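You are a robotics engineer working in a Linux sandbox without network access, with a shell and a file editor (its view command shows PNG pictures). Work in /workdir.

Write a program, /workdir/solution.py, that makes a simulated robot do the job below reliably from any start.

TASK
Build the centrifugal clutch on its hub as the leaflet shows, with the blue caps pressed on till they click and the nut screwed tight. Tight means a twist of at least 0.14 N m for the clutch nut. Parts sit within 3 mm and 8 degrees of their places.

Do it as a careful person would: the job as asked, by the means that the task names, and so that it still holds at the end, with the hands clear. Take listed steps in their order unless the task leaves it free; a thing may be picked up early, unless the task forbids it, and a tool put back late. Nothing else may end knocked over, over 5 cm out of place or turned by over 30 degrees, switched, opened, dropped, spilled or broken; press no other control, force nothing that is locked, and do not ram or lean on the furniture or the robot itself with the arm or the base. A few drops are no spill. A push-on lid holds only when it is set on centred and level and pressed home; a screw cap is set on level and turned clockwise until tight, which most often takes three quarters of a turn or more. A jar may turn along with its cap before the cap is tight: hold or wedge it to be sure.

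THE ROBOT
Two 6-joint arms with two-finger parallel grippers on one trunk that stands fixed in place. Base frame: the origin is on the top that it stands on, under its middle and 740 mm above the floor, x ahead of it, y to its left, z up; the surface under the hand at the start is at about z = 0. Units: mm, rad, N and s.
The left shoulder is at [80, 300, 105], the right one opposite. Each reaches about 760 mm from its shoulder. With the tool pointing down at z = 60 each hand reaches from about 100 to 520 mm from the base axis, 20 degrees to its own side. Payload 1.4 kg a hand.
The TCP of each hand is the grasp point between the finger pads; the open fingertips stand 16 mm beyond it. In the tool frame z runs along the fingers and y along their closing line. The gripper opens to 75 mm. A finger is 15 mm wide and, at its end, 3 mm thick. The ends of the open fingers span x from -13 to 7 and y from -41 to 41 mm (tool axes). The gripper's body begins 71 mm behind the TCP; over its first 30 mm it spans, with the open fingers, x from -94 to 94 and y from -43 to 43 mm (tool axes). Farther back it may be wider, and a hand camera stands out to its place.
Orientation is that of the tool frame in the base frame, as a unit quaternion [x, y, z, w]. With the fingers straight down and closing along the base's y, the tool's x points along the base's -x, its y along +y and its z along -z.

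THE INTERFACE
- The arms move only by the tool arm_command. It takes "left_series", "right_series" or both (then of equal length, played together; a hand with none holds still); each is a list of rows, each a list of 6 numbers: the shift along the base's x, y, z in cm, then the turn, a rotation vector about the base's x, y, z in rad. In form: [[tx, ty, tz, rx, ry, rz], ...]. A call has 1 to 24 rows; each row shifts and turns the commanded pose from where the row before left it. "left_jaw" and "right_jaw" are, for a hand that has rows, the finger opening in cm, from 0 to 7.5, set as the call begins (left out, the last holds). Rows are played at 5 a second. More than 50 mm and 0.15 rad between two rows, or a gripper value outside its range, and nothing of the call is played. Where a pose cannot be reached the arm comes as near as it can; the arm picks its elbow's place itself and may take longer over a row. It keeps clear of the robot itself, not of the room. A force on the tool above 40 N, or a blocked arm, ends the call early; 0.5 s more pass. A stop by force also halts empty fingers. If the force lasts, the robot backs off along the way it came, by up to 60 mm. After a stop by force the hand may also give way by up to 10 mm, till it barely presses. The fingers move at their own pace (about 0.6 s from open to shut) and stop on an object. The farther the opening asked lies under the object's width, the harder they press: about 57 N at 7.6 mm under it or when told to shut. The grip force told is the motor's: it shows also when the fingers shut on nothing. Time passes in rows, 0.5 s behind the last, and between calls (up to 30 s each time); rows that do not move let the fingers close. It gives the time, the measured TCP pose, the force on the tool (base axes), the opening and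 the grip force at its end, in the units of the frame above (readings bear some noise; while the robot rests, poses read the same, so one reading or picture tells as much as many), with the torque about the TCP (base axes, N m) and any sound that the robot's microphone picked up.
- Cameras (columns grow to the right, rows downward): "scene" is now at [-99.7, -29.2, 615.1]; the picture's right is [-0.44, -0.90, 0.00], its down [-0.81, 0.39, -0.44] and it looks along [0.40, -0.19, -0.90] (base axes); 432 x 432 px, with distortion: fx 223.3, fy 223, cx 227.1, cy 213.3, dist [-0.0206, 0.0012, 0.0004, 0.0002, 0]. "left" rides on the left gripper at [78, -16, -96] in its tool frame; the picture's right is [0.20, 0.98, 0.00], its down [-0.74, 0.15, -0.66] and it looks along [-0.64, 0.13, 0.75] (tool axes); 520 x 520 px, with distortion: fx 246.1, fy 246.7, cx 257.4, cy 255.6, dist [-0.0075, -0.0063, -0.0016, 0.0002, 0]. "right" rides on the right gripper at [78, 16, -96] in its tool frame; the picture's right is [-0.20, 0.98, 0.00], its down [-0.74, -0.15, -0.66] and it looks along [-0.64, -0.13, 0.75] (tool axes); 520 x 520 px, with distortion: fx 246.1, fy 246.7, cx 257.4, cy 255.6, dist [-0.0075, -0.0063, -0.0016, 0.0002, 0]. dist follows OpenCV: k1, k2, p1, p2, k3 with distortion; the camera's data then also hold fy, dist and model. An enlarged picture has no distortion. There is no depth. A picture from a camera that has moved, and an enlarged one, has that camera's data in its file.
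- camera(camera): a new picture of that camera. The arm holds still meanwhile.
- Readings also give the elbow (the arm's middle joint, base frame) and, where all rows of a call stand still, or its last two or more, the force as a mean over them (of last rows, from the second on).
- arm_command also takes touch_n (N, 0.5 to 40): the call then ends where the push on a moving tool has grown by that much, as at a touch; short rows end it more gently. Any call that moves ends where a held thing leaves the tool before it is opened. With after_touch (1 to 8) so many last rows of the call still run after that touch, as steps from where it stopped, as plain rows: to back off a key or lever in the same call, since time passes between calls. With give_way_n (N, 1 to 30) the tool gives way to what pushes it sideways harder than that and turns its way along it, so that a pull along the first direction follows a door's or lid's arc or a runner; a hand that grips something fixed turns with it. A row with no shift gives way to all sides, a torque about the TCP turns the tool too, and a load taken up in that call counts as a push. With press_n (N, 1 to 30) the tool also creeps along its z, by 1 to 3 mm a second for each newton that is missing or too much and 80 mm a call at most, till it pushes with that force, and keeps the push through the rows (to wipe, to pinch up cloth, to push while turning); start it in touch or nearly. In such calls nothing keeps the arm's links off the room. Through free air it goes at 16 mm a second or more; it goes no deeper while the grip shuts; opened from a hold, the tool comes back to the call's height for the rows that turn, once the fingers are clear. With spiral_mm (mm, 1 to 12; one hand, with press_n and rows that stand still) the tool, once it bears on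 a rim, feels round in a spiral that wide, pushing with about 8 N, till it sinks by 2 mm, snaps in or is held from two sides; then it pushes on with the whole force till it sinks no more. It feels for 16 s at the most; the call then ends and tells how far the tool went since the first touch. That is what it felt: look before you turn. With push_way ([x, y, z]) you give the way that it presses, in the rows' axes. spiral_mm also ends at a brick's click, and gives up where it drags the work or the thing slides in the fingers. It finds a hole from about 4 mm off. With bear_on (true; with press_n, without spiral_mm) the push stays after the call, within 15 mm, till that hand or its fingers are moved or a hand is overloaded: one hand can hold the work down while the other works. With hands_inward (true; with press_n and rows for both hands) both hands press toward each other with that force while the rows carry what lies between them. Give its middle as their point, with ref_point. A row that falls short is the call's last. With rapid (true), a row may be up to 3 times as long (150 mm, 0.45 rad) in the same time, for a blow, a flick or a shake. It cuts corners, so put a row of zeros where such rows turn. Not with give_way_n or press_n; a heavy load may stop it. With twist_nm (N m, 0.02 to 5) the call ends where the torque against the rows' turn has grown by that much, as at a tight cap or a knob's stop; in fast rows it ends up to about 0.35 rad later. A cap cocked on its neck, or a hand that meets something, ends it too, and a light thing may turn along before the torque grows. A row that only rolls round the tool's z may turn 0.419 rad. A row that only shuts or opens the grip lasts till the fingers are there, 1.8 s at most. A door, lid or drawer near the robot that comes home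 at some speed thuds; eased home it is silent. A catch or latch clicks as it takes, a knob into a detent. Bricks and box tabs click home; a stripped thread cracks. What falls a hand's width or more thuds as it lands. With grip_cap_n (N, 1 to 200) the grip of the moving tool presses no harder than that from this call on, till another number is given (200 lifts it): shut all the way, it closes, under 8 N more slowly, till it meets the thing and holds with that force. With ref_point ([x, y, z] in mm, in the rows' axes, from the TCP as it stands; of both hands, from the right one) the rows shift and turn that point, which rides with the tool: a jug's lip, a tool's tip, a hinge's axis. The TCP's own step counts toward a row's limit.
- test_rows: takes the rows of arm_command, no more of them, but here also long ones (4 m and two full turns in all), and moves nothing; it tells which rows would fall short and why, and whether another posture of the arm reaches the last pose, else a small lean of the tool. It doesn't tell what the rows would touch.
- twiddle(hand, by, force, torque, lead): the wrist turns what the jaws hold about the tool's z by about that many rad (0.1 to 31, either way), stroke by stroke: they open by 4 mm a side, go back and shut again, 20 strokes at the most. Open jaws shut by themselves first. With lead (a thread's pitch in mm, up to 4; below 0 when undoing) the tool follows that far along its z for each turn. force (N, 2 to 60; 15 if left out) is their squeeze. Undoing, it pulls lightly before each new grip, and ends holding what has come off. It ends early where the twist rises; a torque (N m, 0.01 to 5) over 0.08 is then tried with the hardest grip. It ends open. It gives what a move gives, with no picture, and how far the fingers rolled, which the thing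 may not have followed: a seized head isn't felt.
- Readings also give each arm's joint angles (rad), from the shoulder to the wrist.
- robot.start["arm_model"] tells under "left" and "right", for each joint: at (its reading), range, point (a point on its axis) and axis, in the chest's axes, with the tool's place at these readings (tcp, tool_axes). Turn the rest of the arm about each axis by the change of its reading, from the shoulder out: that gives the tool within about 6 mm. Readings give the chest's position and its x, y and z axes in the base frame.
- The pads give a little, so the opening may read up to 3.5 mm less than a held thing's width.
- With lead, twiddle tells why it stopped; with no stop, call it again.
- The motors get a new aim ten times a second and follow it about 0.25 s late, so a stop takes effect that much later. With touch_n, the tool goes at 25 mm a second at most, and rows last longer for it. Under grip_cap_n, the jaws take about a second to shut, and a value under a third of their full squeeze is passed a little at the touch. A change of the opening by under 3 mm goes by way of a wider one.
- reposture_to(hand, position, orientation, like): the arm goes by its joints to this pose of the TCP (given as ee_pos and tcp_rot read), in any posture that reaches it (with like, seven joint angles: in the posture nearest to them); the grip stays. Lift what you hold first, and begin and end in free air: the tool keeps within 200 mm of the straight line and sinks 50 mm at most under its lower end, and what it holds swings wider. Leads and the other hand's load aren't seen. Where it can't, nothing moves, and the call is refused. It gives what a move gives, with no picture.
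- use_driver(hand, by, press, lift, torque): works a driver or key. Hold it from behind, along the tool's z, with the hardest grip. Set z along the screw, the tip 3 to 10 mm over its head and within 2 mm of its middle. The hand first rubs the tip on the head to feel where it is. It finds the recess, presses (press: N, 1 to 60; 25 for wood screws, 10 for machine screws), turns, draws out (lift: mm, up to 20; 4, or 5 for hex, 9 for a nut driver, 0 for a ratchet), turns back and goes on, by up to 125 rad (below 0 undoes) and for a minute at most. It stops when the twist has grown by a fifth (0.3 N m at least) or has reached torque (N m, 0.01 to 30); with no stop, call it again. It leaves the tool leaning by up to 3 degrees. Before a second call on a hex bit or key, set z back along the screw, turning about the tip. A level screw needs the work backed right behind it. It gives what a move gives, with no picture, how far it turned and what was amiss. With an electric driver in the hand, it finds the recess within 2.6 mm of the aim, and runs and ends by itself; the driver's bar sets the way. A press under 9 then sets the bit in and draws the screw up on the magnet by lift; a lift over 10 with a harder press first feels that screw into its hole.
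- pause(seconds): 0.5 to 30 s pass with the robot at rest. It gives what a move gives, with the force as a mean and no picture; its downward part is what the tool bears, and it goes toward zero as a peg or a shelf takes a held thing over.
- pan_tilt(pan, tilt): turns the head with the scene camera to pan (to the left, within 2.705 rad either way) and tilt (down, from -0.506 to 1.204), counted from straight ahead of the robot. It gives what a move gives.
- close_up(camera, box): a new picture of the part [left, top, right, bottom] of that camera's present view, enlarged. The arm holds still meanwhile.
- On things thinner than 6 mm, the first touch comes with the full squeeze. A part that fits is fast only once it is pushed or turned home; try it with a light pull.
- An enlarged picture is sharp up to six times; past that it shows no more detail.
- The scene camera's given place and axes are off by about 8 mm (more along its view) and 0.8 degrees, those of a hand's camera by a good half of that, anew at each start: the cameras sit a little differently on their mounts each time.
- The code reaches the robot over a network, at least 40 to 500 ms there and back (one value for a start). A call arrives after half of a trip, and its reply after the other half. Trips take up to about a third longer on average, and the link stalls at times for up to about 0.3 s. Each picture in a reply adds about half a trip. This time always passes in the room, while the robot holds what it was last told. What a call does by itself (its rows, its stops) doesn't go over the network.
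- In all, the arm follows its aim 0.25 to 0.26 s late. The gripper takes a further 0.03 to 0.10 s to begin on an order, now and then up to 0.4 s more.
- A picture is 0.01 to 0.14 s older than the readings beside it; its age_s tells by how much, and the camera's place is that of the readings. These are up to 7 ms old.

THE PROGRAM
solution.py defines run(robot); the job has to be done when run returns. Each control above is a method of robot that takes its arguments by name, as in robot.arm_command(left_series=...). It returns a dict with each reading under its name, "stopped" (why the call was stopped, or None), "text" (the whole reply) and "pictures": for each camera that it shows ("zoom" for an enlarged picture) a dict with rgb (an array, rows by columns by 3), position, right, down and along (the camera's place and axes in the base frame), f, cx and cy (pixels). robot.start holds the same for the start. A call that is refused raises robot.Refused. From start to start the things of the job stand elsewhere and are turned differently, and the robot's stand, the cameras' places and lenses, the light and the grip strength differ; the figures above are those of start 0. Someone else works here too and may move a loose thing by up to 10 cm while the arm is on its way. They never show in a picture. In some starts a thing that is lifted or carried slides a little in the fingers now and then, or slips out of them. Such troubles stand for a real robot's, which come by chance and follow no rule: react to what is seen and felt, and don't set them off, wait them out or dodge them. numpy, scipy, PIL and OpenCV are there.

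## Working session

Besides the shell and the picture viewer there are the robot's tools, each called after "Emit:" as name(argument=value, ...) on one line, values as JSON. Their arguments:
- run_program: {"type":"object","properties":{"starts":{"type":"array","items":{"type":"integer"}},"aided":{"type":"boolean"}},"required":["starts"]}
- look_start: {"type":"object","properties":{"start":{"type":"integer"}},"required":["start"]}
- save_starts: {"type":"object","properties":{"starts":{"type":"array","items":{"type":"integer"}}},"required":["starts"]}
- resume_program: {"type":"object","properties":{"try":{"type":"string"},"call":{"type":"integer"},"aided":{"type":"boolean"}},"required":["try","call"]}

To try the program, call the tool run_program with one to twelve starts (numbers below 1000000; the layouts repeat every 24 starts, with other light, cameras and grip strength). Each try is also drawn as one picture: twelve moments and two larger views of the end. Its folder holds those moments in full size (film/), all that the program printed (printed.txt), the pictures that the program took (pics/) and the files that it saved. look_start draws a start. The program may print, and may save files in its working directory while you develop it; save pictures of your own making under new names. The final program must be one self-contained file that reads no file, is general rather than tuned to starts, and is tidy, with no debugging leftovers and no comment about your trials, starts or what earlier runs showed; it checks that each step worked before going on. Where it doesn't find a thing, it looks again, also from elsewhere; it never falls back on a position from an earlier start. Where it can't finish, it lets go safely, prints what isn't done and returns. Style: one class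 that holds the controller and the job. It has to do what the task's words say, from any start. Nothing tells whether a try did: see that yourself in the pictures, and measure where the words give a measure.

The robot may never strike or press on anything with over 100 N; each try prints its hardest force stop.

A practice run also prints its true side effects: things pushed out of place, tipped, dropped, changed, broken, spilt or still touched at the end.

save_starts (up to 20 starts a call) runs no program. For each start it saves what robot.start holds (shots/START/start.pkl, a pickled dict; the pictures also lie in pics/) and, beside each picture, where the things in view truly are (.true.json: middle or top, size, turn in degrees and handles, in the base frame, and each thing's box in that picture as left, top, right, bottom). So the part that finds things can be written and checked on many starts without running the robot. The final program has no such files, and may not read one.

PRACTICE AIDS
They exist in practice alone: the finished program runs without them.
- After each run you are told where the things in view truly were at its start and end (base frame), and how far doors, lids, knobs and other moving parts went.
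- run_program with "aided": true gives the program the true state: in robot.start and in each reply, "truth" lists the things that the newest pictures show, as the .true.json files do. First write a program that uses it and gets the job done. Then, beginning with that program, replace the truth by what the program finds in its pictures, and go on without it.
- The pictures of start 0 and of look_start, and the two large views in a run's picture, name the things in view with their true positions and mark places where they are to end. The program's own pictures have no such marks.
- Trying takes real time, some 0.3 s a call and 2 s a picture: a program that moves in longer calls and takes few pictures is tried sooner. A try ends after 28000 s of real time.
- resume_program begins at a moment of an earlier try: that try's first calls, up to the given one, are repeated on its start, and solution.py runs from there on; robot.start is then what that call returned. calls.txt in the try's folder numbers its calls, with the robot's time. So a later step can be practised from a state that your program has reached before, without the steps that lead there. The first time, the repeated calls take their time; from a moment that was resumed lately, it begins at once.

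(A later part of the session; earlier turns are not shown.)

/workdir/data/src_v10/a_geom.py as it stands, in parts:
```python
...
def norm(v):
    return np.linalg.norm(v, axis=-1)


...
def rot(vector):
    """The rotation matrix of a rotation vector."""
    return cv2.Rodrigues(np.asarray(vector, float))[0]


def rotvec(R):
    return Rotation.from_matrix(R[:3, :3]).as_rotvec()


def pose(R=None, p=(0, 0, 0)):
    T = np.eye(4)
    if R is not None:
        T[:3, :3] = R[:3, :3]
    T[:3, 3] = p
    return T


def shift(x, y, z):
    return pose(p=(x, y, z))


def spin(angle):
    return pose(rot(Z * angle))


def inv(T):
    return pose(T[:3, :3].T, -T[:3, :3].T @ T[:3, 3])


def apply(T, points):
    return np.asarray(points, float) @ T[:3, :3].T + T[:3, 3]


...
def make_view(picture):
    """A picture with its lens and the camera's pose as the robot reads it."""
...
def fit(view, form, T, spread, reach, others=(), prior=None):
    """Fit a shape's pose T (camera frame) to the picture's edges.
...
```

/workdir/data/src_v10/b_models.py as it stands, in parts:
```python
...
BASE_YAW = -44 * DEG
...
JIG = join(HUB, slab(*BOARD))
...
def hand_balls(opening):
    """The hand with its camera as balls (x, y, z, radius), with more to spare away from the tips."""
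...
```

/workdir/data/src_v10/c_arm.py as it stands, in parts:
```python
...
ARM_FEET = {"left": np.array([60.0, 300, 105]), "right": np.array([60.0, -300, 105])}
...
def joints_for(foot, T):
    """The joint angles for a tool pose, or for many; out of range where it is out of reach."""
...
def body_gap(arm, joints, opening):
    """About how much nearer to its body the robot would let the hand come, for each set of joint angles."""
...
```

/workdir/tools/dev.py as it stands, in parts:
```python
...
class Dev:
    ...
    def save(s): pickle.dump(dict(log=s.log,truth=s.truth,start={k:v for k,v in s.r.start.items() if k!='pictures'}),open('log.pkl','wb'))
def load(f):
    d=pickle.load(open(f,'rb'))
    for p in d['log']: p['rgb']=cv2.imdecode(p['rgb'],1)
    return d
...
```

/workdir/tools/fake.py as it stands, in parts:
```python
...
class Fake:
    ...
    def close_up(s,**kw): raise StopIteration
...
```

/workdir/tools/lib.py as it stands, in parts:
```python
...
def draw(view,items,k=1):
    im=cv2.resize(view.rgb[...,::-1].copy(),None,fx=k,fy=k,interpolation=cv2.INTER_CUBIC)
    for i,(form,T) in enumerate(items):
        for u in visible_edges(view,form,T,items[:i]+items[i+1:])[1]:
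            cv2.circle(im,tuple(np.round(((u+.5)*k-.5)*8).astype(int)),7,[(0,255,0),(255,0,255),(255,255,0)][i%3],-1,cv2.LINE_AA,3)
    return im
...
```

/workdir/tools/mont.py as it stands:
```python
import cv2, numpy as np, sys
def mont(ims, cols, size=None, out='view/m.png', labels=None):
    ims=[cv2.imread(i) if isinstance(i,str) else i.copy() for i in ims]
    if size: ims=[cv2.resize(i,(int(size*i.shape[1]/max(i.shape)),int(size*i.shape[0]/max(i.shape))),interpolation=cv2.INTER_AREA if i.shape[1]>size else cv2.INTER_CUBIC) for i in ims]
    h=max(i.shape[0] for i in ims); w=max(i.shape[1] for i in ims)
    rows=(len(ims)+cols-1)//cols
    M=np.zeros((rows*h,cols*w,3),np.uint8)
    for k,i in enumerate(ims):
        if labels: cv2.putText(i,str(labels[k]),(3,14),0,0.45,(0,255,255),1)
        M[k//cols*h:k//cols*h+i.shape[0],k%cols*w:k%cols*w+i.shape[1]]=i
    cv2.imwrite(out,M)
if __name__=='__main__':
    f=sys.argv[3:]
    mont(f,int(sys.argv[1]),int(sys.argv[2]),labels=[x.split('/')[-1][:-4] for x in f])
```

View /workdir/runs/056_start276/film.png

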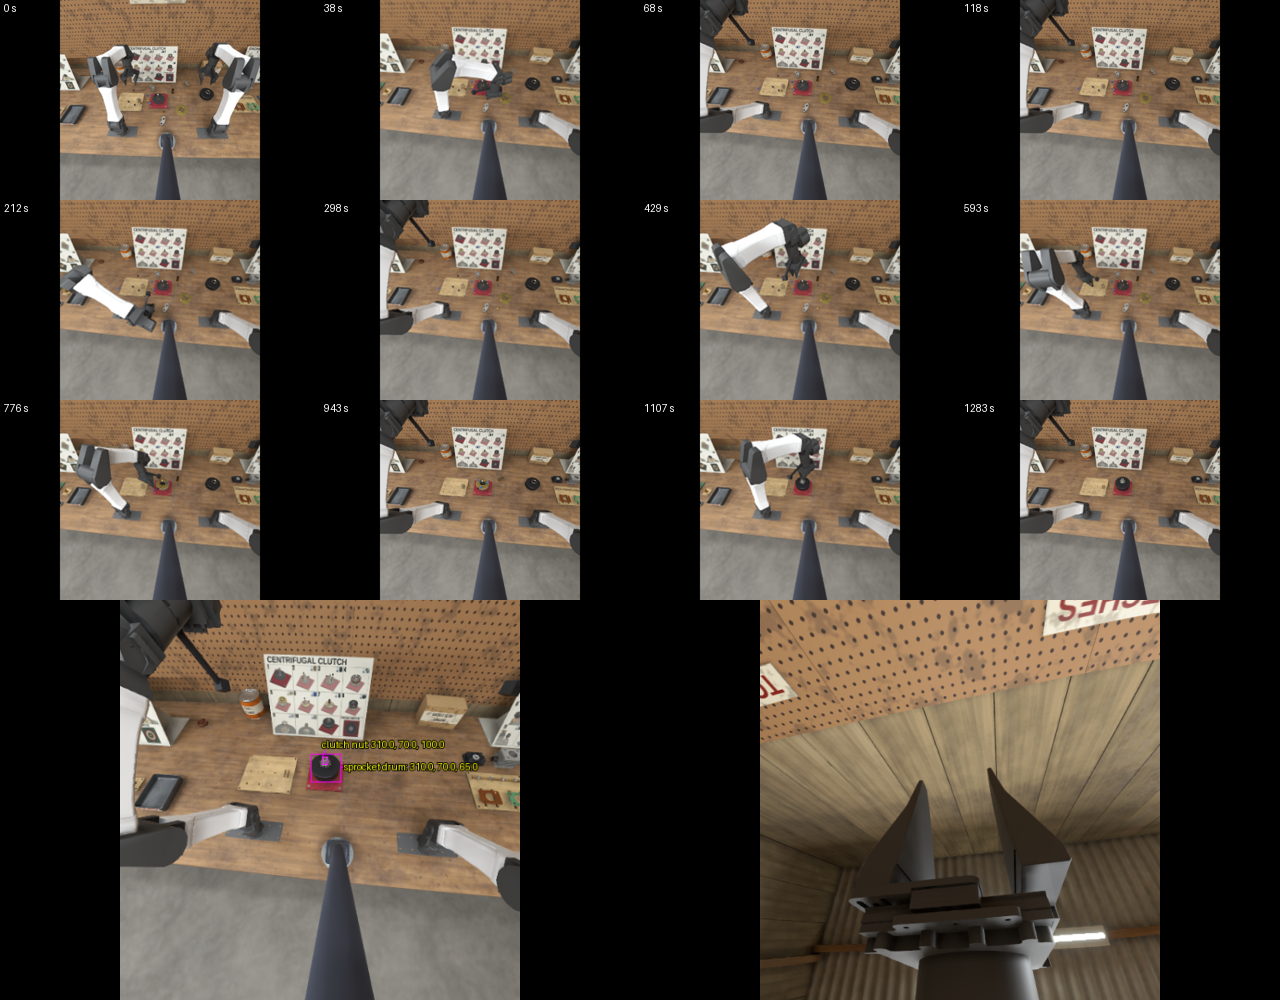

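```bash
cd /workdir && python3 - <<'E'
import glob,json,re
calls={int(l.split()[0]):l.split()[1:] for l in open('runs/056_start276/calls.txt') if l[0].isdigit()}
fs=sorted(glob.glob('runs/056_start276/pics/*.json'))
print(json.load(open(fs[10])))
last=None
for f in fs[:260]:
    j=json.load(open(f)); p=[round(v) for v in j['position']]
    if p!=last: print(f.split('/')[-1],p,[round(v,2) for v in j['along']])
    last=p
E
awk '{printf "%s:%s:%s ", $1,$2,substr($4,1,1)} NR==330{exit}' runs/056_start276/calls.txt | sed -E 's/([0-9]+:[0-9.]+:c ){3,}/...c /g'
```

```text
{'position': [-92.4, 6.1, 615.8], 'right': [0.0897, -0.996, 0.0], 'down': [-0.8877, -0.08, -0.4534], 'along': [0.4515, 0.0407, -0.8913], 'f': 759.6, 'cx': 5.1, 'cy': -55.3, 'age_s': 0.077}
000_left.json [321, 283, 202] [0.63, 0.14, -0.77]
000_right.json [322, -281, 220] [0.62, -0.13, -0.77]
000_scene.json [-83, 1, 625] [0.56, 0.01, -0.83]
001_zoom.json [321, 283, 202] [0.63, 0.14, -0.77]
002_zoom.json [322, -281, 220] [0.62, -0.13, -0.77]
007_scene.json [-92, 0, 616] [0.45, -0.0, -0.89]
009_scene.json [-92, 6, 616] [0.45, 0.04, -0.89]
032_zoom.json [212, 161, 262] [0.68, -0.41, -0.62]
034_zoom.json [154, 88, 150] [0.27, -0.7, -0.66]
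037_zoom.json [151, 89, 128] [0.28, -0.71, -0.65]
041_zoom.json [150, 88, 121] [0.27, -0.7, -0.66]
044_zoom.json [249, 121, 227] [0.66, -0.34, -0.66]
046_zoom.json [250, 120, 179] [0.66, -0.33, -0.67]
058_zoom.json [249, 122, 179] [0.67, -0.33, -0.67]
061_zoom.json [273, 284, 165] [-0.02, -0.73, -0.68]
067_scene.json [-92, 6, 616] [0.45, 0.04, -0.89]
085_zoom.json [182, 278, 158] [0.61, -0.45, -0.65]
087_zoom.json [183, 279, 134] [0.6, -0.45, -0.66]
092_zoom.json [181, 279, 132] [0.59, -0.45, -0.67]
094_zoom.json [234, 74, 230] [0.59, -0.45, -0.67]
097_zoom.json [235, 68, 176] [0.59, -0.43, -0.68]
1004_zoom.json [362, 124, 210] [-0.52, -0.57, -0.63]
100_zoom.json [234, 67, 174] [0.59, -0.44, -0.68]
1010_zoom.json [363, 125, 210] [-0.52, -0.57, -0.63]
1016_zoom.json [362, 126, 208] [-0.52, -0.58, -0.63]
101_zoom.json [234, 67, 174] [0.59, -0.44, -0.68]
1022_zoom.json [363, 126, 209] [-0.52, -0.58, -0.63]
1029_zoom.json [363, 126, 206] [-0.52, -0.58, -0.63]
1035_zoom.json [363, 124, 207] [-0.52, -0.57, -0.63]
1041_zoom.json [363, 124, 206] [-0.52, -0.58, -0.63]
115_zoom.json [235, 67, 178] [0.59, -0.43, -0.68]
119_left.json [224, 183, 196] [0.73, -0.14, -0.67]
128_scene.json [-92, 6, 616] [0.45, 0.04, -0.89]
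146_left.json [282, 233, 195] [0.33, -0.68, -0.65]
154_left.json [304, 200, 216] [0.33, -0.78, -0.53]
161_left.json [52, 435, 192] [0.73, -0.04, -0.69]
170_zoom.json [231, -92, 241] [0.55, 0.69, -0.47]
173_right.json [405, -342, 316] [-0.36, -0.12, -0.93]
182_left.json [128, 42, 207] [0.88, 0.09, -0.46]
192_zoom.json [272, 272, 94] [0.27, -0.94, -0.21]
194_zoom.json [274, 278, 75] [0.26, -0.95, -0.18]
201_zoom.json [269, 278, 70] [0.26, -0.95, -0.19]
215_scene.json [-92, 6, 616] [0.45, 0.04, -0.89]
233_right.json [104, -122, 208] [0.44, 0.49, -0.75]
238_zoom.json [104, -122, 207] [0.44, 0.49, -0.75]
242_left.json [397, 130, 248] [-0.35, -0.63, -0.69]
252_right.json [310, -138, 191] [0.68, 0.38, -0.63]
258_zoom.json [310, -137, 191] [0.68, 0.38, -0.63]
262_left.json [89, 472, 204] [0.53, -0.43, -0.73]
272_right.json [406, -358, 322] [-0.04, 0.38, -0.92]
279_right.json [104, -385, 209] [0.51, 0.05, -0.86]
288_left.json [-3, 435, 193] [-0.07, 0.75, -0.66]
295_left.json [124, 44, 227] [0.8, 0.07, -0.6]
304_left.json [379, 379, 195] [0.92, 0.15, -0.37]
305_zoom.json [379, 379, 194] [0.92, 0.15, -0.38]
310_left.json [252, 299, 185] [0.73, 0.13, -0.67]
319_right.json [400, -167, 200] [0.86, 0.16, -0.49]
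323_right.json [309, -303, 195] [0.55, -0.35, -0.76]
332_left.json [397, 185, 226] [-0.2, -0.8, -0.56]
342_right.json [361, -9, 207] [0.2, -0.63, -0.75]
348_zoom.json [361, -9, 206] [0.2, -0.63, -0.75]
353_left.json [92, 364, 195] [0.59, -0.23, -0.77]
361_left.json [84, 77, 192] [0.25, -0.71, -0.66]
368_left.json [166, 123, 270] [0.81, -0.2, -0.55]
379_zoom.json [356, -6, 156] [0.49, -0.44, -0.75]
383_scene.json [-92, 6, 616] [0.45, 0.04, -0.89]
1:0.1:c 2:0.4:c 3:4.4:a 4:8.1:a 5:9.3:p 6:9.3:c 7:10.5:p ...c 29:32.6:a 30:32.6:c 31:36.3:a 32:36.3:c 33:37.6:a 34:37.7:c 35:39.0:a 36:40.2:a 37:41.5:a 38:41.6:c 39:45.0:a 40:45.0:c 41:46.8:a 42:46.9:c 43:47.1:c 44:48.0:a 45:48.8:a 46:49.6:a 47:51.0:a 48:52.7:a 49:53.5:a 50:54.7:a 51:56.3:a 52:56.4:c 53:56.6:c 54:60.5:a 55:60.6:c 56:61.5:a 57:63.0:a 58:67.8:a ...c 75:82.2:a 76:82.2:c 77:83.5:a 78:83.6:c 79:84.8:a 80:86.4:a 81:88.0:a 82:88.1:c 83:91.2:a 84:91.2:c 85:93.0:a 86:93.1:c 87:93.2:c 88:95.0:a 89:95.0:c 90:95.2:c 91:96.1:a 92:96.9:a 93:97.7:a 94:98.5:a 95:99.2:a 96:100.0:a 97:101.6:a 98:103.3:a 99:104.1:a 100:105.5:a 101:107.1:a 102:107.2:c 103:107.4:c 104:110.2:a ...c 112:118.2:a ...c 129:140.0:a ...c 137:145.6:a ...c 143:152.8:a ...c 150:160.8:a 151:164.7:a 152:164.7:c 153:170.9:a 154:172.3:a ...c 160:181.1:a 161:182.3:a 162:186.4:a ...c 171:198.8:a 172:198.9:c 173:200.2:a 174:200.3:c 175:201.6:a 176:202.3:a 177:203.1:a 178:203.9:a 179:205.1:a 180:206.4:a 181:206.5:c 182:206.8:t 183:212.1:a 184:213.4:a 185:213.6:t 186:219.1:a 187:219.8:a 188:221.4:a 189:222.3:a 190:223.5:a 191:225.1:a 192:229.9:a ...c 209:246.2:a ...c 216:255.6:a 217:261.2:a ...c 225:271.2:a 226:275.1:a ...c 235:283.9:a 236:288.9:a ...c 243:298.1:a 244:303.6:a 245:304.4:a ...c 251:309.4:t 252:313.2:a ...c 258:317.1:t 259:321.3:a 260:326.2:a ...c 266:334.9:a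 ...c 275:344.2:a ...c 281:350.1:a ...c 288:358.6:a 289:362.1:a ...c 293:368.2:a ...c 300:376.6:a 301:381.6:a ...c 310:391.3:a 311:396.3:a ...c 319:406.3:a 320:406.5:t 321:410.5:a ...c 328:414.9:t 329:418.3:a 330:418.4:c 
```

View /workdir/runs/056_start276/film/04_212s.png

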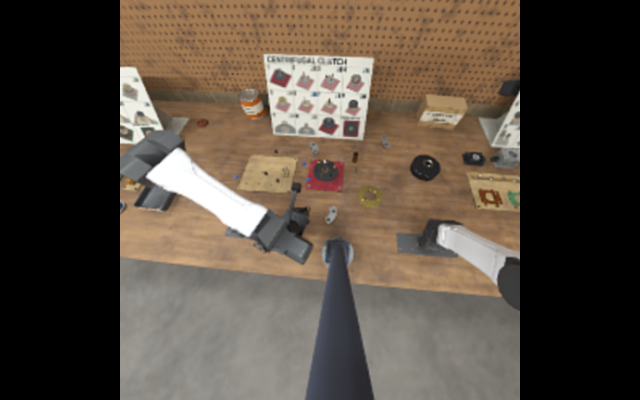

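```bash
cd /workdir && sed -n 1,284p src/b_models.py | grep -n "" | sed -n 120,284p; grep -n "def scenery_blocks" -A22 src/*.py | cut -d- -f3- | head -60; grep -n "def work_area" -A14 src/*.py | cut -c1-170
cat > solution.py <<'E'
import numpy as np, cv2
def run(robot):
    r=robot.start
    print({k:v for k,v in r.items() if k.startswith('left')}); print(r['stopped'])
    for c in ('scene','left'):
        cv2.imwrite('p_%s.png'%c,robot.camera(camera=c)['pictures'][c]['rgb'][...,::-1])
    cv2.imwrite('p_zoom.png',robot.close_up(camera='scene',box=[100,170,260,330])['pictures']['zoom']['rgb'][...,::-1])
E
```

```text
120:
121:# One finger in the tool frame, with y counted from its pad: the tip and the wider root.
122:FINGER_TIP = np.array([[4.72, 0, 15.75], [4.72, 2.84, 15.75], [-6.9, 0, 15.75], [-6.9, 2.84, 15.75],
123:                       [4.67, 0, -14], [4.67, 8.26, -14], [-30.3, 0, -14], [-30.3, 7, -14]])
124:FINGER_ROOT = np.r_[FINGER_TIP[4:], [[6.5, 0, -62], [6.5, 21, -62], [-68, 0, -62], [-68, 19, -62]]]
125:PALM = np.array([[x, y, z] for x in (-90, 8) for y in (-46, 46) for z in (-62, -100)])
126:BETWEEN_TIPS = np.array([-1.1, 0, 15.75])
127:DEEPER = shift(0, 0, 2.5)  # the fingertips reach past the middle of what is round between them
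128:GAZE = np.array([-0.37, 0, 0.93])  # a direction in which the hand's camera sees past the fingers
129:
130:
131:def both_fingers(corners, opening):
132:    corners = corners + Y * opening / 2
133:    return [corners, corners * [1, -1, 1]]
134:
135:
136:def leaning(lean, place=(0, 0, 0)):
137:    """The tool's pose with its fingertips at a place, pointing down but for a lean about their closing line."""
138:    return pose(rot(Y * lean) @ rot(X * np.pi), place) @ shift(*-BETWEEN_TIPS)
139:
140:
141:def upright_grasps(part, leans):
142:    """The ways to take a standing part: the tool's poses in its frame as it is taken and put, the
143:    width between the pads, and what speaks against each. A pad bridges a shoe's hollow side, the
144:    more so as it leans, and there the middle between its slanting edges has to lie on the grip."""
145:    sort = KINDS[part.name]
146:    for grip, lean in product(sort.grips, np.array(leans) * DEG):
147:        in_hollow = (sort.height - grip[2, 3]) * (part.name == "shoe")
148:        grasp, bridged = grip @ leaning(lean, in_hollow * (0.4 - 1.15 * lean) * X), in_hollow * max(-lean, 0)
149:        cost = 3 * lean ** 2 + 0.1 * bridged ** 2 + 0.5 * (grip - sort.grips[0])[2, 3]
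150:        yield Record(taking=sort.turns @ grasp, putting=grasp, width=sort.width + bridged, cost=cost)
151:
152:
153:def righting_grasps(part):
154:    """The same for a tipped part. The hand takes it leaning one way and sets it down leaning the
155:    other, near enough to upright for it to fall on its foot; one on its head comes to lie."""
156:    sort, turns = KINDS[part.name], turns_of(ROUND)
157:    tall = sort.height > 30
158:    if part.name != "cap":
159:        turns = np.r_[turns, pose(rot(X * np.pi), Z * sort.height) @ turns]
160:    level = turns[np.abs((part.pose @ turns)[:, 2, 1]) < 0.1]
161:    for first, second, way in product((26, 32, 38), np.array([33, 38]) + 8 * tall, (DEG, -DEG)):
162:        taking, putting = (leaning((tipping(part.pose) - lean) * way, sort.middle + 14 * tall * Z) @ DEEPER
163:                           for lean in (first, 90 - second))
164:        cost = (76 + 8 * tall - first - second) ** 2 / 60
165:        yield Record(taking=level @ taking, putting=putting, width=sort.width, cost=cost)
166:
167:
168:def end_grasps(part):
169:    """The same for a lying part that is carried by its two ends to where it can be righted."""
170:    sort = KINDS[part.name]
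171:    for way in (1, -1):
172:        grasp = pose(rot(X * way * np.pi / 2), sort.middle) @ leaning(0) @ DEEPER
173:        yield Record(taking=sort.turns @ grasp, putting=grasp, width=sort.height, cost=1)
174:
175:
176:def hand_balls(opening):
177:    """The hand with its camera as balls (x, y, z, radius), with more to spare away from the tips."""
178:    points = []
179:    for hull, levels in ((FINGER_TIP, (0, 0.3, 0.65)), (FINGER_ROOT, (0, 0.25, 0.5, 0.75, 1))):
180:        for level in levels:
181:            a, b, c, d = hull[:4] + level * (hull[4:] - hull[:4])
182:            points += [a, c, *np.linspace(b, d, 3 + int(norm(d - b) / 14))]
183:    points = np.vstack([*both_fingers(np.array(points), opening), PALM])
184:    bulges = [[85, 0, -104, 36], [40, 0, -120, 16], [-44, 0, -135, 40], [-44, 0, -175, 55]]
185:    heels = [[x, side * (opening / 2 + 9), z, 11] for side in (-1, 1) for x, z in ((-84, -61), (-64, -51))]
186:    return np.r_[np.c_[points, 0.03 * norm(points - BETWEEN_TIPS)], bulges, heels]
187:
188:
189:# ---------------------------------------------------------------- room to move
190:# A block is an upright box with rounded corners: x, y, top, corner radius, half length, half width, yaw.
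191:
192:def block(at, top, radius, half=(0, 0), yaw=0):
193:    return [*at[:2], top, radius, *half, yaw]
194:
195:
196:def middle(part):
197:    return apply(part.pose, KINDS[part.name].middle)
198:
199:
200:def lowest(part):
201:    return apply(part.pose, KINDS[part.name].form.edges[:, :3])[:, 2].min()
202:
203:
204:def highest(part):
205:    return apply(part.pose, KINDS[part.name].form.edges[:, :3])[:, 2].max()
206:
207:
208:def tipping(T):
209:    """0 for a part that stands, 90 for one that lies and 180 for one on its head."""
210:    return 90 * round(angle_between(T[:3, 2], Z) / (90 * DEG))
211:
212:
213:def upright(part):
214:    return not tipping(part.pose)
215:
216:
217:def solid_blocks(form, T):
218:    return [block(top, top[2], solid.radius) for solid in form.solids for top in apply(T, [[*solid.at, solid.z1]])]
219:
220:
221:def part_blocks(part):
222:    sort = KINDS[part.name]
223:    if part.name == "shoe":
224:        cores = np.c_[polar(38, np.linspace(0, 76, 5) * DEG), np.full(5, sort.height / 2)]
225:    elif part.pose[2, 2] < 0.99:
226:        cores = np.outer([0.2, 0.5, 0.8], Z * sort.height)
227:    else:
228:        return solid_blocks(sort.form, part.pose)
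229:    return [block(core, highest(part), sort.radius) for core in apply(part.pose, cores)]
230:
231:
232:def gaps(points, blocks):
233:    """The distance of each point from the nearest block, negative inside one."""
234:    least = np.full(points.shape[:-1], 999.0)
235:    low, high = points.reshape(-1, 3).min(0), points.reshape(-1, 3).max(0)
236:    for x, y, top, radius, length, width, yaw in blocks:
237:        core = [x, y, min(top, high[2])]
238:        if norm(np.clip(core, low, high) - core) > radius + length + width + 40:
239:            continue
240:        dx, dy = points[..., 0] - x, points[..., 1] - y
241:        if length:
242:            u = np.abs(dx * np.cos(yaw) + dy * np.sin(yaw)) - length
243:            v = np.abs(dy * np.cos(yaw) - dx * np.sin(yaw)) - width
244:            beside = np.maximum(u, v) - radius
245:        else:
246:            beside = np.hypot(dx, dy) - radius
247:        least = np.minimum(least, np.maximum(beside, points[..., 2] - top))
248:    return least
249:
250:
251:def riding(poses, balls):
252:    """For each tool pose, the middles of the balls that ride on the tool."""
253:    return balls[:, :3] @ np.swapaxes(poses[..., :3, :3], -1, -2) + poses[..., None, :3, 3]
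254:
255:
256:def clearance(poses, balls, blocks):
257:    return (gaps(np.float32(riding(poses, balls)), blocks) - balls[:, 3]).min(-1)
258:
259:
260:def crowding(room):
261:    """A cost that fades with room and has no end below -1."""
262:    return np.where(room > -1, 4 * np.exp(-np.maximum(room, -1)), np.inf)
263:
264:
265:def cheapest(plans):
266:    return min(plans, key=lambda plan: plan.cost, default=Record(cost=np.inf))
267:
268:
269:def scenery_blocks(leaflet, hub):
270:    """The leaning leaflet as a flight of steps, whatever stands at the back of the bench, and the robot's feet."""
271:    back = block(apply(hub @ spin(BASE_YAW), 515 * X), 115, 0, (200, 900), heading(hub[:, 0]) + BASE_YAW)
272:    steps = [block(apply(leaflet, [150 + x, 0, 0]), 1.9 * x + 38, 0, (150, 210), heading(leaflet[:, 0]))
273:             for x in range(0, 140, 20)]
274:    feet = [each for foot in ARM_FEET.values() for each in (block(foot, 4, 0, (38, 102)), block(foot, 140, 40))]
275:    return steps + feet + [back, block((-5, 0), 15, 62)]
276:
277:
278:def jig_blocks(hub):
279:    """The floors that parts may rest on, and the things that stick out of them."""
280:    base = hub @ spin(BASE_YAW)
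281:    slabs = [block(apply(base, [x, y, 0]), top, 0, half, heading(base[:, 0]))
282:             for x, y, *half, top in (BASE, BOARD, RAILS)]
283:    studs = [block(apply(base, [x, y, 0]), top, radius) for x, y, radius, top in STUDS]
284:    return [block((0, 0), 0, 5000), *slabs[:2]], slabs[2:] + studs + solid_blocks(SPINDLE, hub @ shift(0, 0, 1))
src/b_models.py:269:def scenery_blocks(leaflet, hub):
    """The leaning leaflet as a flight of steps, whatever stands at the back of the bench, and the robot's feet."""
    back = block(apply(hub @ spin(BASE_YAW), 515 * X), 115, 0, (200, 900), heading(hub[:, 0]) + BASE_YAW)
    steps = [block(apply(leaflet, [150 + x, 0, 0]), 1.9 * x + 38, 0, (150, 210), heading(leaflet[:, 0]))
             for x in range(0, 140, 20)]
    feet = [each for foot in ARM_FEET.values() for each in (block(foot, 4, 0, (38, 102)), block(foot, 140, 40))]
    return steps + feet + [back, block((-5, 0), 15, 62)]


def jig_blocks(hub):
    """The floors that parts may rest on, and the things that stick out of them."""
    base = hub @ spin(BASE_YAW)
    slabs = [block(apply(base, [x, y, 0]), top, 0, half, heading(base[:, 0]))
             for x, y, *half, top in (BASE, BOARD, RAILS)]
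    studs = [block(apply(base, [x, y, 0]), top, radius) for x, y, radius, top in STUDS]
    return [block((0, 0), 0, 5000), *slabs[:2]], slabs[2:] + studs + solid_blocks(SPINDLE, hub @ shift(0, 0, 1))
src/d_survey.py:218:def work_area(hub, scenery):
src/d_survey.py-219-    """Points, 20 mm apart, of the free bench round the hub that an arm can reach."""
src/d_survey.py-220-    points = apply(hub @ spin(BASE_YAW), np.mgrid[-332:310:20, -540:541:20, 0:1].reshape(3, -1).T)
src/d_survey.py-221-    stretch = np.min([norm(points[:, :2] - foot[:2]) for foot in ARM_FEET.values()], 0)
src/d_survey.py-222-    return points[(norm(points - hub[:3, 3]) < 560) & (stretch < 740) & (gaps(points, scenery) > 5)]
```

Emit:
resume_program(try="056_start276", call=183)

```text
start 276: the program ran to its end; ended at 212 s after 3 calls; force stops 0; side effects: cl bush2 is still touched; picture: runs/057_start276/film.png
truly, at the start (base frame, mm): clutch shoe middle [137.0, 31.0, 8.0], turned -158.0 degrees; rubber damper middle [289.0, 313.0, 16.0], turned -23.0 degrees; clutch shoe middle [448.0, 138.0, 8.0], turned -111.0 degrees; bronze pivot bush middle [309.0, 157.0, 6.0], turned -175.0 degrees; rubber damper middle [414.0, 303.0, 7.0], turned -119.0 degrees; clutch shoe middle [502.0, -182.0, 8.0], turned 54.0 degrees; side plate middle [229.0, -111.0, 6.0], turned -133.0 degrees; needle bearing middle [395.0, -46.0, 24.0], turned 72.0 degrees; sprocket drum middle [374.0, -333.0, 24.0], turned 41.0 degrees; thrust washer middle [316.0, 240.0, 16.0], turned -95.0 degrees; blue retaining cap middle [360.0, 167.0, 5.0], turned 103.0 degrees; blue retaining cap middle [271.0, 440.0, 5.0], turned -164.0 degrees; clutch nut middle [340.0, -52.0, 8.0], turned 73.0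 degrees; clutch leaflet middle [615.0, 130.0, 133.0], turned -90.0 degrees; cylinder head middle [445.0, -555.0, 12.0], turned -90.0 degrees; gasket set carton middle [675.0, -430.0, 55.0], turned -94.0 degrees
truly, at the end (base frame, mm): bronze pivot bush middle [337.0, 96.0, 47.0], turned 145.0 degrees; rubber damper middle [260.0, 257.0, 16.0], turned 114.0 degrees; clutch shoe middle [137.0, 31.0, 8.0], turned -158.0 degrees; bronze pivot bush middle [319.0, 34.0, 47.0], turned 175.0 degrees; rubber damper middle [289.0, 313.0, 16.0], turned -23.0 degrees; clutch shoe middle [448.0, 138.0, 8.0], turned -111.0 degrees; bronze pivot bush middle [140.0, 114.0, 37.0], turned 136.0 degrees; clutch shoe middle [502.0, -182.0, 8.0], turned 54.0 degrees; side plate middle [229.0, -111.0, 6.0], turned -133.0 degrees; needle bearing middle [395.0, -46.0, 24.0], turned 72.0 degrees; sprocket drum middle [374.0, -333.0, 24.0], turned 41.0 degrees; thrust washer middle [316.0, 240.0, 16.0], turned -95.0 degrees; blue retaining cap middle [360.0, 167.0, 5.0], turned 103.0 degrees; blue retaining cap middle [271.0, 440.0, 5.0], turned -164.0 degrees; blue retaining cap middle [277.0, 136.0, 13.0], turned -119.0 degrees; clutch nut middle [340.0, -52.0, 8.0], turned 73.0 degrees
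{'left_ee_pos': [89.3, 99.8, 52.1], 'left_tcp_rot': [0.945, -0.141, 0.275, 0.106], 'left_ft_force': [-3.0, 0.4, 24.1], 'left_torque': [2.31, 2.07, 0.47], 'left_opening': 10.2, 'left_grip_force': 32.4, 'left_joint angles': [2.117, -0.272, 0.0, 2.58, 0.855, 2.169, -1.316], 'left_elbow': [86.0, 344.1, 359.0], "left joints allow a turn about the tool's z of": [0.349, -1.047]}
None
```

Emit:
resume_program(try="056_start276", call=184)

```text
start 276: the program ran to its end; ended at 214 s after 3 calls; force stops 1, the hardest at 51 N; side effects: cl bush2 is still touched; picture: runs/058_start276/film.png
truly, at the start (base frame, mm): clutch shoe middle [137.0, 31.0, 8.0], turned -158.0 degrees; rubber damper middle [289.0, 313.0, 16.0], turned -23.0 degrees; clutch shoe middle [448.0, 138.0, 8.0], turned -111.0 degrees; bronze pivot bush middle [309.0, 157.0, 6.0], turned -175.0 degrees; rubber damper middle [414.0, 303.0, 7.0], turned -119.0 degrees; clutch shoe middle [502.0, -182.0, 8.0], turned 54.0 degrees; side plate middle [229.0, -111.0, 6.0], turned -133.0 degrees; needle bearing middle [395.0, -46.0, 24.0], turned 72.0 degrees; sprocket drum middle [374.0, -333.0, 24.0], turned 41.0 degrees; thrust washer middle [316.0, 240.0, 16.0], turned -95.0 degrees; blue retaining cap middle [360.0, 167.0, 5.0], turned 103.0 degrees; blue retaining cap middle [271.0, 440.0, 5.0], turned -164.0 degrees; clutch nut middle [340.0, -52.0, 8.0], turned 73.0 degrees; clutch leaflet middle [615.0, 130.0, 133.0], turned -90.0 degrees; cylinder head middle [445.0, -555.0, 12.0], turned -90.0 degrees; gasket set carton middle [675.0, -430.0, 55.0], turned -94.0 degrees
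truly, at the end (base frame, mm): bronze pivot bush middle [337.0, 96.0, 47.0], turned 145.0 degrees; rubber damper middle [260.0, 257.0, 16.0], turned 114.0 degrees; clutch shoe middle [137.0, 31.0, 8.0], turned -158.0 degrees; bronze pivot bush middle [319.0, 34.0, 47.0], turned 175.0 degrees; rubber damper middle [289.0, 313.0, 16.0], turned -23.0 degrees; clutch shoe middle [448.0, 138.0, 8.0], turned -111.0 degrees; bronze pivot bush middle [138.0, 113.0, 37.0], turned 135.0 degrees; clutch shoe middle [502.0, -182.0, 8.0], turned 54.0 degrees; side plate middle [229.0, -111.0, 6.0], turned -133.0 degrees; needle bearing middle [395.0, -46.0, 24.0], turned 72.0 degrees; sprocket drum middle [374.0, -333.0, 24.0], turned 41.0 degrees; thrust washer middle [316.0, 240.0, 16.0], turned -95.0 degrees; blue retaining cap middle [360.0, 167.0, 5.0], turned 103.0 degrees; blue retaining cap middle [271.0, 440.0, 5.0], turned -164.0 degrees; blue retaining cap middle [277.0, 136.0, 13.0], turned -119.0 degrees; clutch nut middle [340.0, -52.0, 8.0], turned 73.0 degrees
{'left_ee_pos': [88.7, 101.4, 52.5], 'left_tcp_rot': [0.941, -0.165, 0.282, 0.088], 'left_ft_force': [1.0, -0.3, 0.8], 'left_torque': [0.07, -0.02, -0.02], 'left_opening': 10.2, 'left_grip_force': 32.3, 'left_joint angles': [2.126, -0.26, 0.0, 2.571, 0.883, 2.168, -1.347], 'left_elbow': [85.0, 341.1, 360.0], "left joints allow a turn about the tool's z of": [0.349, -0.873]}
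stopped in row 4 (left hand): the force on the tool passed its limit at 51 N (the readings are from after the stop) (hand on the robot's body); the commanded pose is now the measured one
```

```bash
cd /workdir && cp data/solution_v10.py solution.py && python3 -c "
from PIL import Image
ims=[Image.open('runs/057_start276/p_%s.png'%c).convert('RGB').resize((700,700),Image.LANCZOS) for c in ('zoom','left')]
m=Image.new('RGB',(1400,700))
for i,im in enumerate(ims): m.paste(im,(700*i,0))
m.save('view/m.png')"; cat tools/lib.py | head -30
```

```text
import sys,pickle,glob; sys.path[:0]=['/workdir/tools']
for _f in sorted(glob.glob('/workdir/src/[a-z]_*.py')): exec(compile(open(_f).read(),_f,'exec'))
def note(*a):
    if a[0] is None: a[1].found,a[1].ring,a[1].tint,a[1].colour,a[1].bench=a[2:]
from mont import mont
np.set_printoptions(precision=2,suppress=True,linewidth=200)
def load(f):
    d=pickle.load(open(f,'rb'))
    for p in d['log']: p['rgb']=cv2.imdecode(p['rgb'],1)
    return d
def draw(view,items,k=1):
    im=cv2.resize(view.rgb[...,::-1].copy(),None,fx=k,fy=k,interpolation=cv2.INTER_CUBIC)
    for i,(form,T) in enumerate(items):
        for u in visible_edges(view,form,T,items[:i]+items[i+1:])[1]:
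            cv2.circle(im,tuple(np.round(((u+.5)*k-.5)*8).astype(int)),7,[(0,255,0),(255,0,255),(255,255,0)][i%3],-1,cv2.LINE_AA,3)
    return im
def getmos(s):
    m=pickle.load(open(f'/workdir/data/mos{s}.pkl','rb')); m.smooth=cv2.GaussianBlur(np.float32(m.rgb),(0,0),.8); return m
```

View /workdir/view/m.png

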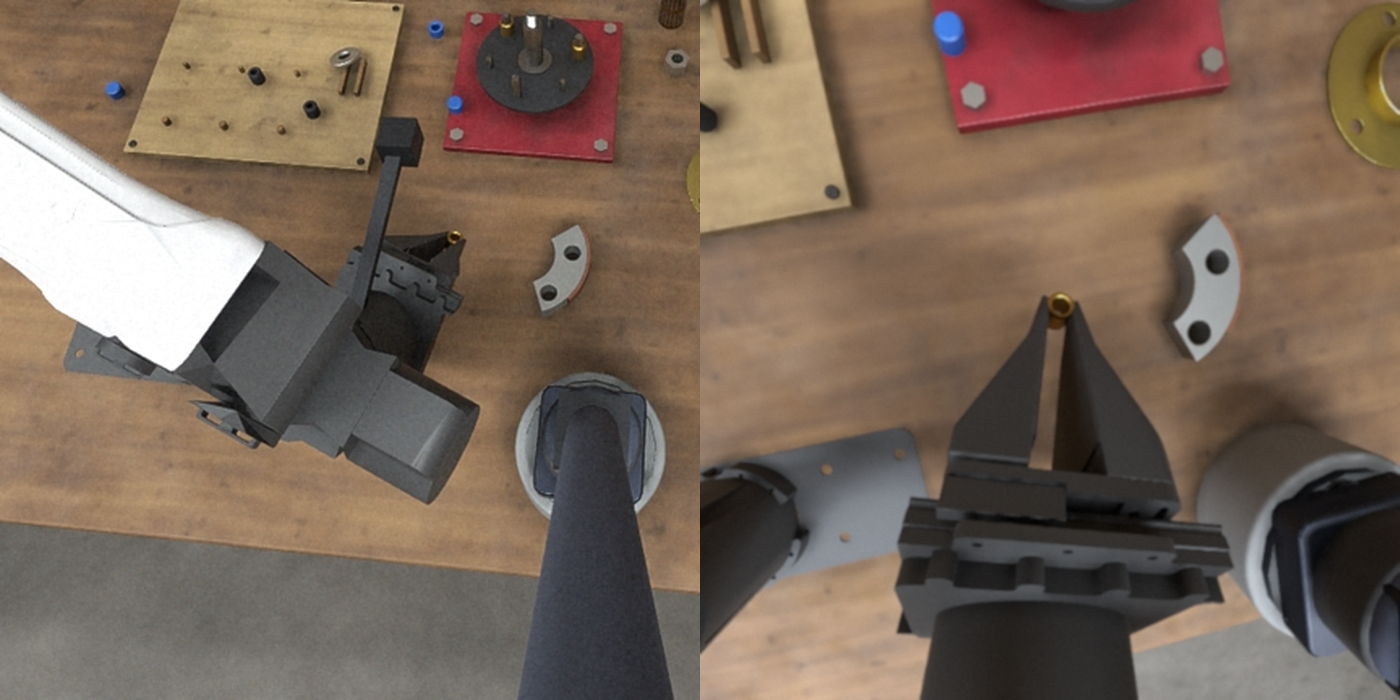

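```bash
cd /workdir && ls runs/057_start276/pics; cat > tools/t276.py <<'E'
from lib import *
import json
d='/workdir/runs/057_start276/pics/'
f=sorted(glob.glob(d+'*left.json'))[-1]; j=json.load(open(f)); j['rgb']=cv2.imread(f[:-4]+'png')[...,::-1].copy()
v=make_view(j); print(v.pose)
read=pose(Rotation.from_quat([0.945,-0.141,0.275,0.106]).as_matrix(),[89.3,99.8,52.1])
mount=inv(v.pose)@read
# known points: base bolts near corners, cap, shoe
k=520/700
px=np.array([[972-700,96],[1212-700,59],[949-700,33],[832-700,191],[1210-700,290]])*k
P=np.array([[310-61.4,70+61.4,12],[310-61.4,70-61.4,12],[277,136,13],[310-92.7,70+137.8,10.5],[137,31,12]],float)
T0=inv(v.pose)
ok,r,t=cv2.solvePnP(P,px,v.lens,v.dist,rotvec(T0).copy(),T0[:3,3].copy(),True)
cam=inv(pose(rot(r.ravel()),t.ravel())); print(cam)
hub=shift(310,70,0)@spin(-BASE_YAW)
fd=fit(v,JIG,inv(cam)@hub,[10,10,10,.1,.1,.1],6); print(fd.score); cam=hub@inv(fd.pose); print(cam)
T=cam@mount; print('read\n',read,'\ntrue\n',T,apply(T,[0,0,13]))
b=hand_balls(10); p=apply(T,b[:,:3])
print(np.c_[b,p][-16:])
print('joints read',joints_for(ARM_FEET['left'],read),'true',joints_for(ARM_FEET['left'],T))
arm=Record(foot=ARM_FEET['left'])
print(body_gap(arm,joints_for(arm.foot,read),10),body_gap(arm,joints_for(arm.foot,T),10))
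cv2.imwrite('/workdir/view/m.png',draw(v,[(JIG,fd.pose)],2))
E
cd tools && python3 t276.py
```

```text
207_scene.json
207_scene.png
208_left.json
208_left.png
209_zoom.json
209_zoom.png
[[ -0.16  -0.97  -0.19 109.8 ]
 [ -0.96   0.19  -0.2  127.1 ]
 [  0.23   0.15  -0.96 173.3 ]
 [  0.     0.     0.     1.  ]]
[[ -0.2   -0.98  -0.08 139.12]
 [ -0.98   0.2   -0.06 129.78]
 [  0.07   0.07  -0.99 180.23]
 [  0.     0.     0.     1.  ]]
0.7558290216972744
[[ -0.19  -0.98  -0.11 143.1 ]
 [ -0.98   0.19  -0.05 127.53]
 [  0.07   0.1   -0.99 186.06]
 [  0.     0.     0.     1.  ]]
read
 [[ 0.81 -0.32  0.49 89.3 ]
 [-0.21 -0.94 -0.28 99.8 ]
 [ 0.55  0.12 -0.83 52.1 ]
 [ 0.    0.    0.    1.  ]] 
true
 [[  0.76  -0.35   0.55 132.37]
 [ -0.31  -0.94  -0.17 118.89]
 [  0.58  -0.04  -0.82  60.9 ]
 [  0.     0.     0.     1.  ]] [139.56 116.73  50.29]
[[ -90.    -46.    -62.      3.8    45.84  199.96   61.75]
 [ -90.    -46.   -100.      4.59   24.82  206.26   92.78]
 [ -90.     46.    -62.      3.8    13.95  113.76   57.67]
 [ -90.     46.   -100.      4.59   -7.07  120.06   88.69]
 [   8.    -46.    -62.      2.72  120.08  169.81  118.17]
 [   8.    -46.   -100.      3.75   99.07  176.12  149.2 ]
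 [   8.     46.    -62.      2.72   88.19   83.62  114.08]
 [   8.     46.   -100.      3.75   67.18   89.92  145.11]
 [  85.      0.   -104.     36.    139.24  110.    194.75]
 [  40.      0.   -120.     16.     96.3   126.49  181.9 ]
 [ -44.      0.   -135.     40.     24.37  154.82  145.79]
 [ -44.      0.   -175.     55.      2.25  161.46  178.45]
 [ -84.    -14.    -61.     11.     39.85  167.96   62.97]
 [ -64.    -14.    -51.     11.     60.53  160.15   66.32]
 [ -84.     14.    -61.     11.     30.14  141.73   61.73]
 [ -64.     14.    -51.     11.     50.82  133.92   65.07]]
joints read [-2.12 -0.27  2.58  0.85 -0.6   1.32] true [-1.93 -0.37  2.61  0.95 -0.61  1.56]
28.443191876759528 2.5791222989804368
```

```bash
cd /workdir && python3 - <<'E'
import glob,json,re
fs=sorted(glob.glob('runs/056_start276/pics/*.json'),key=lambda f:int(f.split('/')[-1].split('_')[0]))
last=None
for f in fs:
    n=int(f.split('/')[-1].split('_')[0])
    if not 200<n<520: continue
    j=json.load(open(f)); p=[round(v) for v in j['position']]
    a=j['along']; 
    if p!=last: print(f.split('/')[-1],p,[round(p[i]-a[i]*p[2]/a[2]) for i in (0,1)])
    last=p
E
cat > solution.py <<'E'
import numpy as np, cv2
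def run(robot):
    cv2.imwrite('p_scene.png',robot.camera(camera='scene')['pictures']['scene']['rgb'][...,::-1])
    cv2.imwrite('p_zoom.png',robot.close_up(camera='scene',box=[110,120,300,310])['pictures']['zoom']['rgb'][...,::-1])
E
python3 - <<'E'
import pickle,glob,numpy as np
# force at the end of long, free moves
F=[]
for f in glob.glob('/workdir/runs/05[234]_*/log.pkl'):
    with open(f,'rb') as fh:
        while True:
            try: c,kw,r=pickle.load(fh)
            except EOFError: break
            s='left' if 'left_series' in kw else 'right'
            rows=np.array(kw[s+'_series'])
            if np.abs(rows[:,:3]).sum()>8 and not np.abs(rows[-1]).max()>1e-6 and 'twist_nm' not in kw and np.linalg.norm(rows[:,:2].sum(0))>3:
                F.append((np.linalg.norm(r[s+'_ft_force']),f.split('/')[-2],c,r[s+'_ft_force'],r[s+'_torque']))
F.sort(reverse=True); print(len(F),np.percentile([f[0] for f in F],[50,90,99,99.9]))
for f in F[:14]: print(f)
E
```

```text
201_zoom.json [269, 278, 70] [364, -73]
215_scene.json [-92, 6, 616] [220, 34]
233_right.json [104, -122, 208] [225, 14]
238_zoom.json [104, -122, 207] [225, 14]
242_left.json [397, 130, 248] [272, -95]
252_right.json [310, -138, 191] [516, -21]
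258_zoom.json [310, -137, 191] [516, -20]
262_left.json [89, 472, 204] [239, 350]
272_right.json [406, -358, 322] [392, -225]
279_right.json [104, -385, 209] [228, -374]
288_left.json [-3, 435, 193] [-23, 657]
295_left.json [124, 44, 227] [424, 70]
304_left.json [379, 379, 195] [855, 455]
305_zoom.json [379, 379, 194] [853, 455]
310_left.json [252, 299, 185] [452, 336]
319_right.json [400, -167, 200] [752, -101]
323_right.json [309, -303, 195] [449, -392]
332_left.json [397, 185, 226] [316, -136]
342_right.json [361, -9, 207] [416, -183]
348_zoom.json [361, -9, 206] [416, -182]
353_left.json [92, 364, 195] [241, 307]
361_left.json [84, 77, 192] [157, -129]
368_left.json [166, 123, 270] [559, 28]
379_zoom.json [356, -6, 156] [457, -98]
383_scene.json [-92, 6, 616] [220, 34]
400_right.json [180, -122, 209] [121, 60]
410_zoom.json [156, 48, 100] [-48, -564]
412_zoom.json [157, 44, 78] [-1, -404]
416_zoom.json [157, 45, 75] [10, -357]
425_left.json [141, 48, 201] [284, -126]
434_zoom.json [131, 44, 155] [222, -112]
436_zoom.json [129, 42, 131] [202, -88]
440_zoom.json [129, 42, 124] [195, -76]
442_zoom.json [230, 149, 223] [302, -87]
444_zoom.json [232, 150, 181] [297, -52]
457_zoom.json [231, 151, 181] [294, -49]
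461_zoom.json [328, 288, 149] [492, 319]
463_zoom.json [328, 291, 124] [465, 316]
470_zoom.json [328, 291, 118] [454, 315]
472_zoom.json [206, 89, 224] [381, -88]
474_zoom.json [204, 89, 167] [335, -46]
484_zoom.json [206, 92, 181] [348, -60]
487_zoom.json [192, 313, 155] [319, 186]
489_zoom.json [192, 315, 132] [298, 208]
495_zoom.json [192, 315, 128] [292, 212]
497_zoom.json [278, 118, 223] [433, -87]
499_zoom.json [284, 110, 167] [384, -27]
511_zoom.json [284, 111, 181] [392, -37]
512_zoom.json [285, 111, 181] [393, -37]
514_zoom.json [258, 246, 162] [323, 390]
516_zoom.json [258, 250, 140] [310, 370]
1814 [ 1.58113883  4.13327942  9.60297369 11.8085307 ]
(np.float64(12.923621783385647), '052_start196', 581, [-12.3, 2.2, -3.3], [0.0, -0.08, 0.02])
(np.float64(11.99874993488905), '052_start150', 449, [-9.2, 6.7, -3.8], [0.0, -0.09, 0.01])
(np.float64(11.764777940955792), '053_start218', 497, [-5.8, -9.9, -2.6], [0.05, 0.04, 0.03])
(np.float64(11.569356075426152), '054_start256', 141, [-3.8, 9.5, -5.4], [-0.05, -0.01, -0.06])
(np.float64(11.475626344561764), '054_start240', 417, [-6.2, 9.0, -3.5], [-0.04, -0.01, 0.07])
(np.float64(11.311056537742175), '054_start245', 100, [-5.5, 8.8, -4.5], [-0.06, -0.05, 0.01])
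(np.float64(11.240551587889271), '054_start246', 373, [-5.7, -9.5, -1.9], [-0.03, 0.02, 0.04])
(np.float64(11.000909053346456), '053_start235', 451, [5.8, -8.3, 4.3], [0.03, 0.05, 0.01])
(np.float64(10.847119433287347), '053_start226', 324, [-4.9, -9.4, -2.3], [0.09, 0.01, 0.02])
(np.float64(10.4546640309481), '054_start248', 131, [-6.1, 7.2, -4.5], [-0.06, -0.05, -0.03])
(np.float64(10.418253212511203), '054_start256', 359, [8.1, 6.3, 1.8], [-0.01, 0.06, -0.07])
(np.float64(10.34311365112073), '052_start154', 161, [-2.3, -10.0, -1.3], [0.04, -0.06, -0.01])
(np.float64(10.319883720275147), '053_start239', 31, [-8.0, -6.1, -2.3], [0.08, 0.0, 0.03])
(np.float64(10.073728207570422), '054_start248', 372, [-6.8, 6.8, -3.0], [-0.01, -0.02, -0.04])
```

Emit:
resume_program(try="056_start276", call=192)

```text
start 276: the program ran to its end; ended at 230 s after 2 calls; force stops 1, the hardest at 51 N; side effects: none; picture: runs/059_start276/film.png
truly, at the start (base frame, mm): clutch shoe middle [137.0, 31.0, 8.0], turned -158.0 degrees; rubber damper middle [289.0, 313.0, 16.0], turned -23.0 degrees; clutch shoe middle [448.0, 138.0, 8.0], turned -111.0 degrees; bronze pivot bush middle [309.0, 157.0, 6.0], turned -175.0 degrees; rubber damper middle [414.0, 303.0, 7.0], turned -119.0 degrees; clutch shoe middle [502.0, -182.0, 8.0], turned 54.0 degrees; side plate middle [229.0, -111.0, 6.0], turned -133.0 degrees; needle bearing middle [395.0, -46.0, 24.0], turned 72.0 degrees; sprocket drum middle [374.0, -333.0, 24.0], turned 41.0 degrees; thrust washer middle [316.0, 240.0, 16.0], turned -95.0 degrees; blue retaining cap middle [360.0, 167.0, 5.0], turned 103.0 degrees; blue retaining cap middle [271.0, 440.0, 5.0], turned -164.0 degrees; clutch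 nut middle [340.0, -52.0, 8.0], turned 73.0 degrees; clutch leaflet middle [615.0, 130.0, 133.0], turned -90.0 degrees; cylinder head middle [445.0, -555.0, 12.0], turned -90.0 degrees; gasket set carton middle [675.0, -430.0, 55.0], turned -94.0 degrees
truly, at the end (base frame, mm): bronze pivot bush middle [337.0, 96.0, 47.0], turned 145.0 degrees; rubber damper middle [260.0, 257.0, 16.0], turned 114.0 degrees; clutch shoe middle [137.0, 31.0, 8.0], turned -158.0 degrees; bronze pivot bush middle [319.0, 34.0, 47.0], turned 175.0 degrees; rubber damper middle [289.0, 313.0, 16.0], turned -23.0 degrees; clutch shoe middle [448.0, 138.0, 8.0], turned -111.0 degrees; bronze pivot bush middle [140.0, -54.0, 6.0], turned 152.0 degrees; rubber damper middle [414.0, 303.0, 7.0], turned -119.0 degrees; clutch shoe middle [502.0, -182.0, 8.0], turned 54.0 degrees; side plate middle [229.0, -111.0, 6.0], turned -133.0 degrees; needle bearing middle [395.0, -46.0, 24.0], turned 72.0 degrees; sprocket drum middle [374.0, -333.0, 24.0], turned 41.0 degrees; thrust washer middle [316.0, 240.0, 16.0], turned -95.0 degrees; blue retaining cap middle [360.0, 167.0, 5.0], turned 103.0 degrees; blue retaining cap middle [271.0, 440.0, 5.0], turned -164.0 degrees; blue retaining cap middle [277.0, 136.0, 13.0], turned -119.0 degrees
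```

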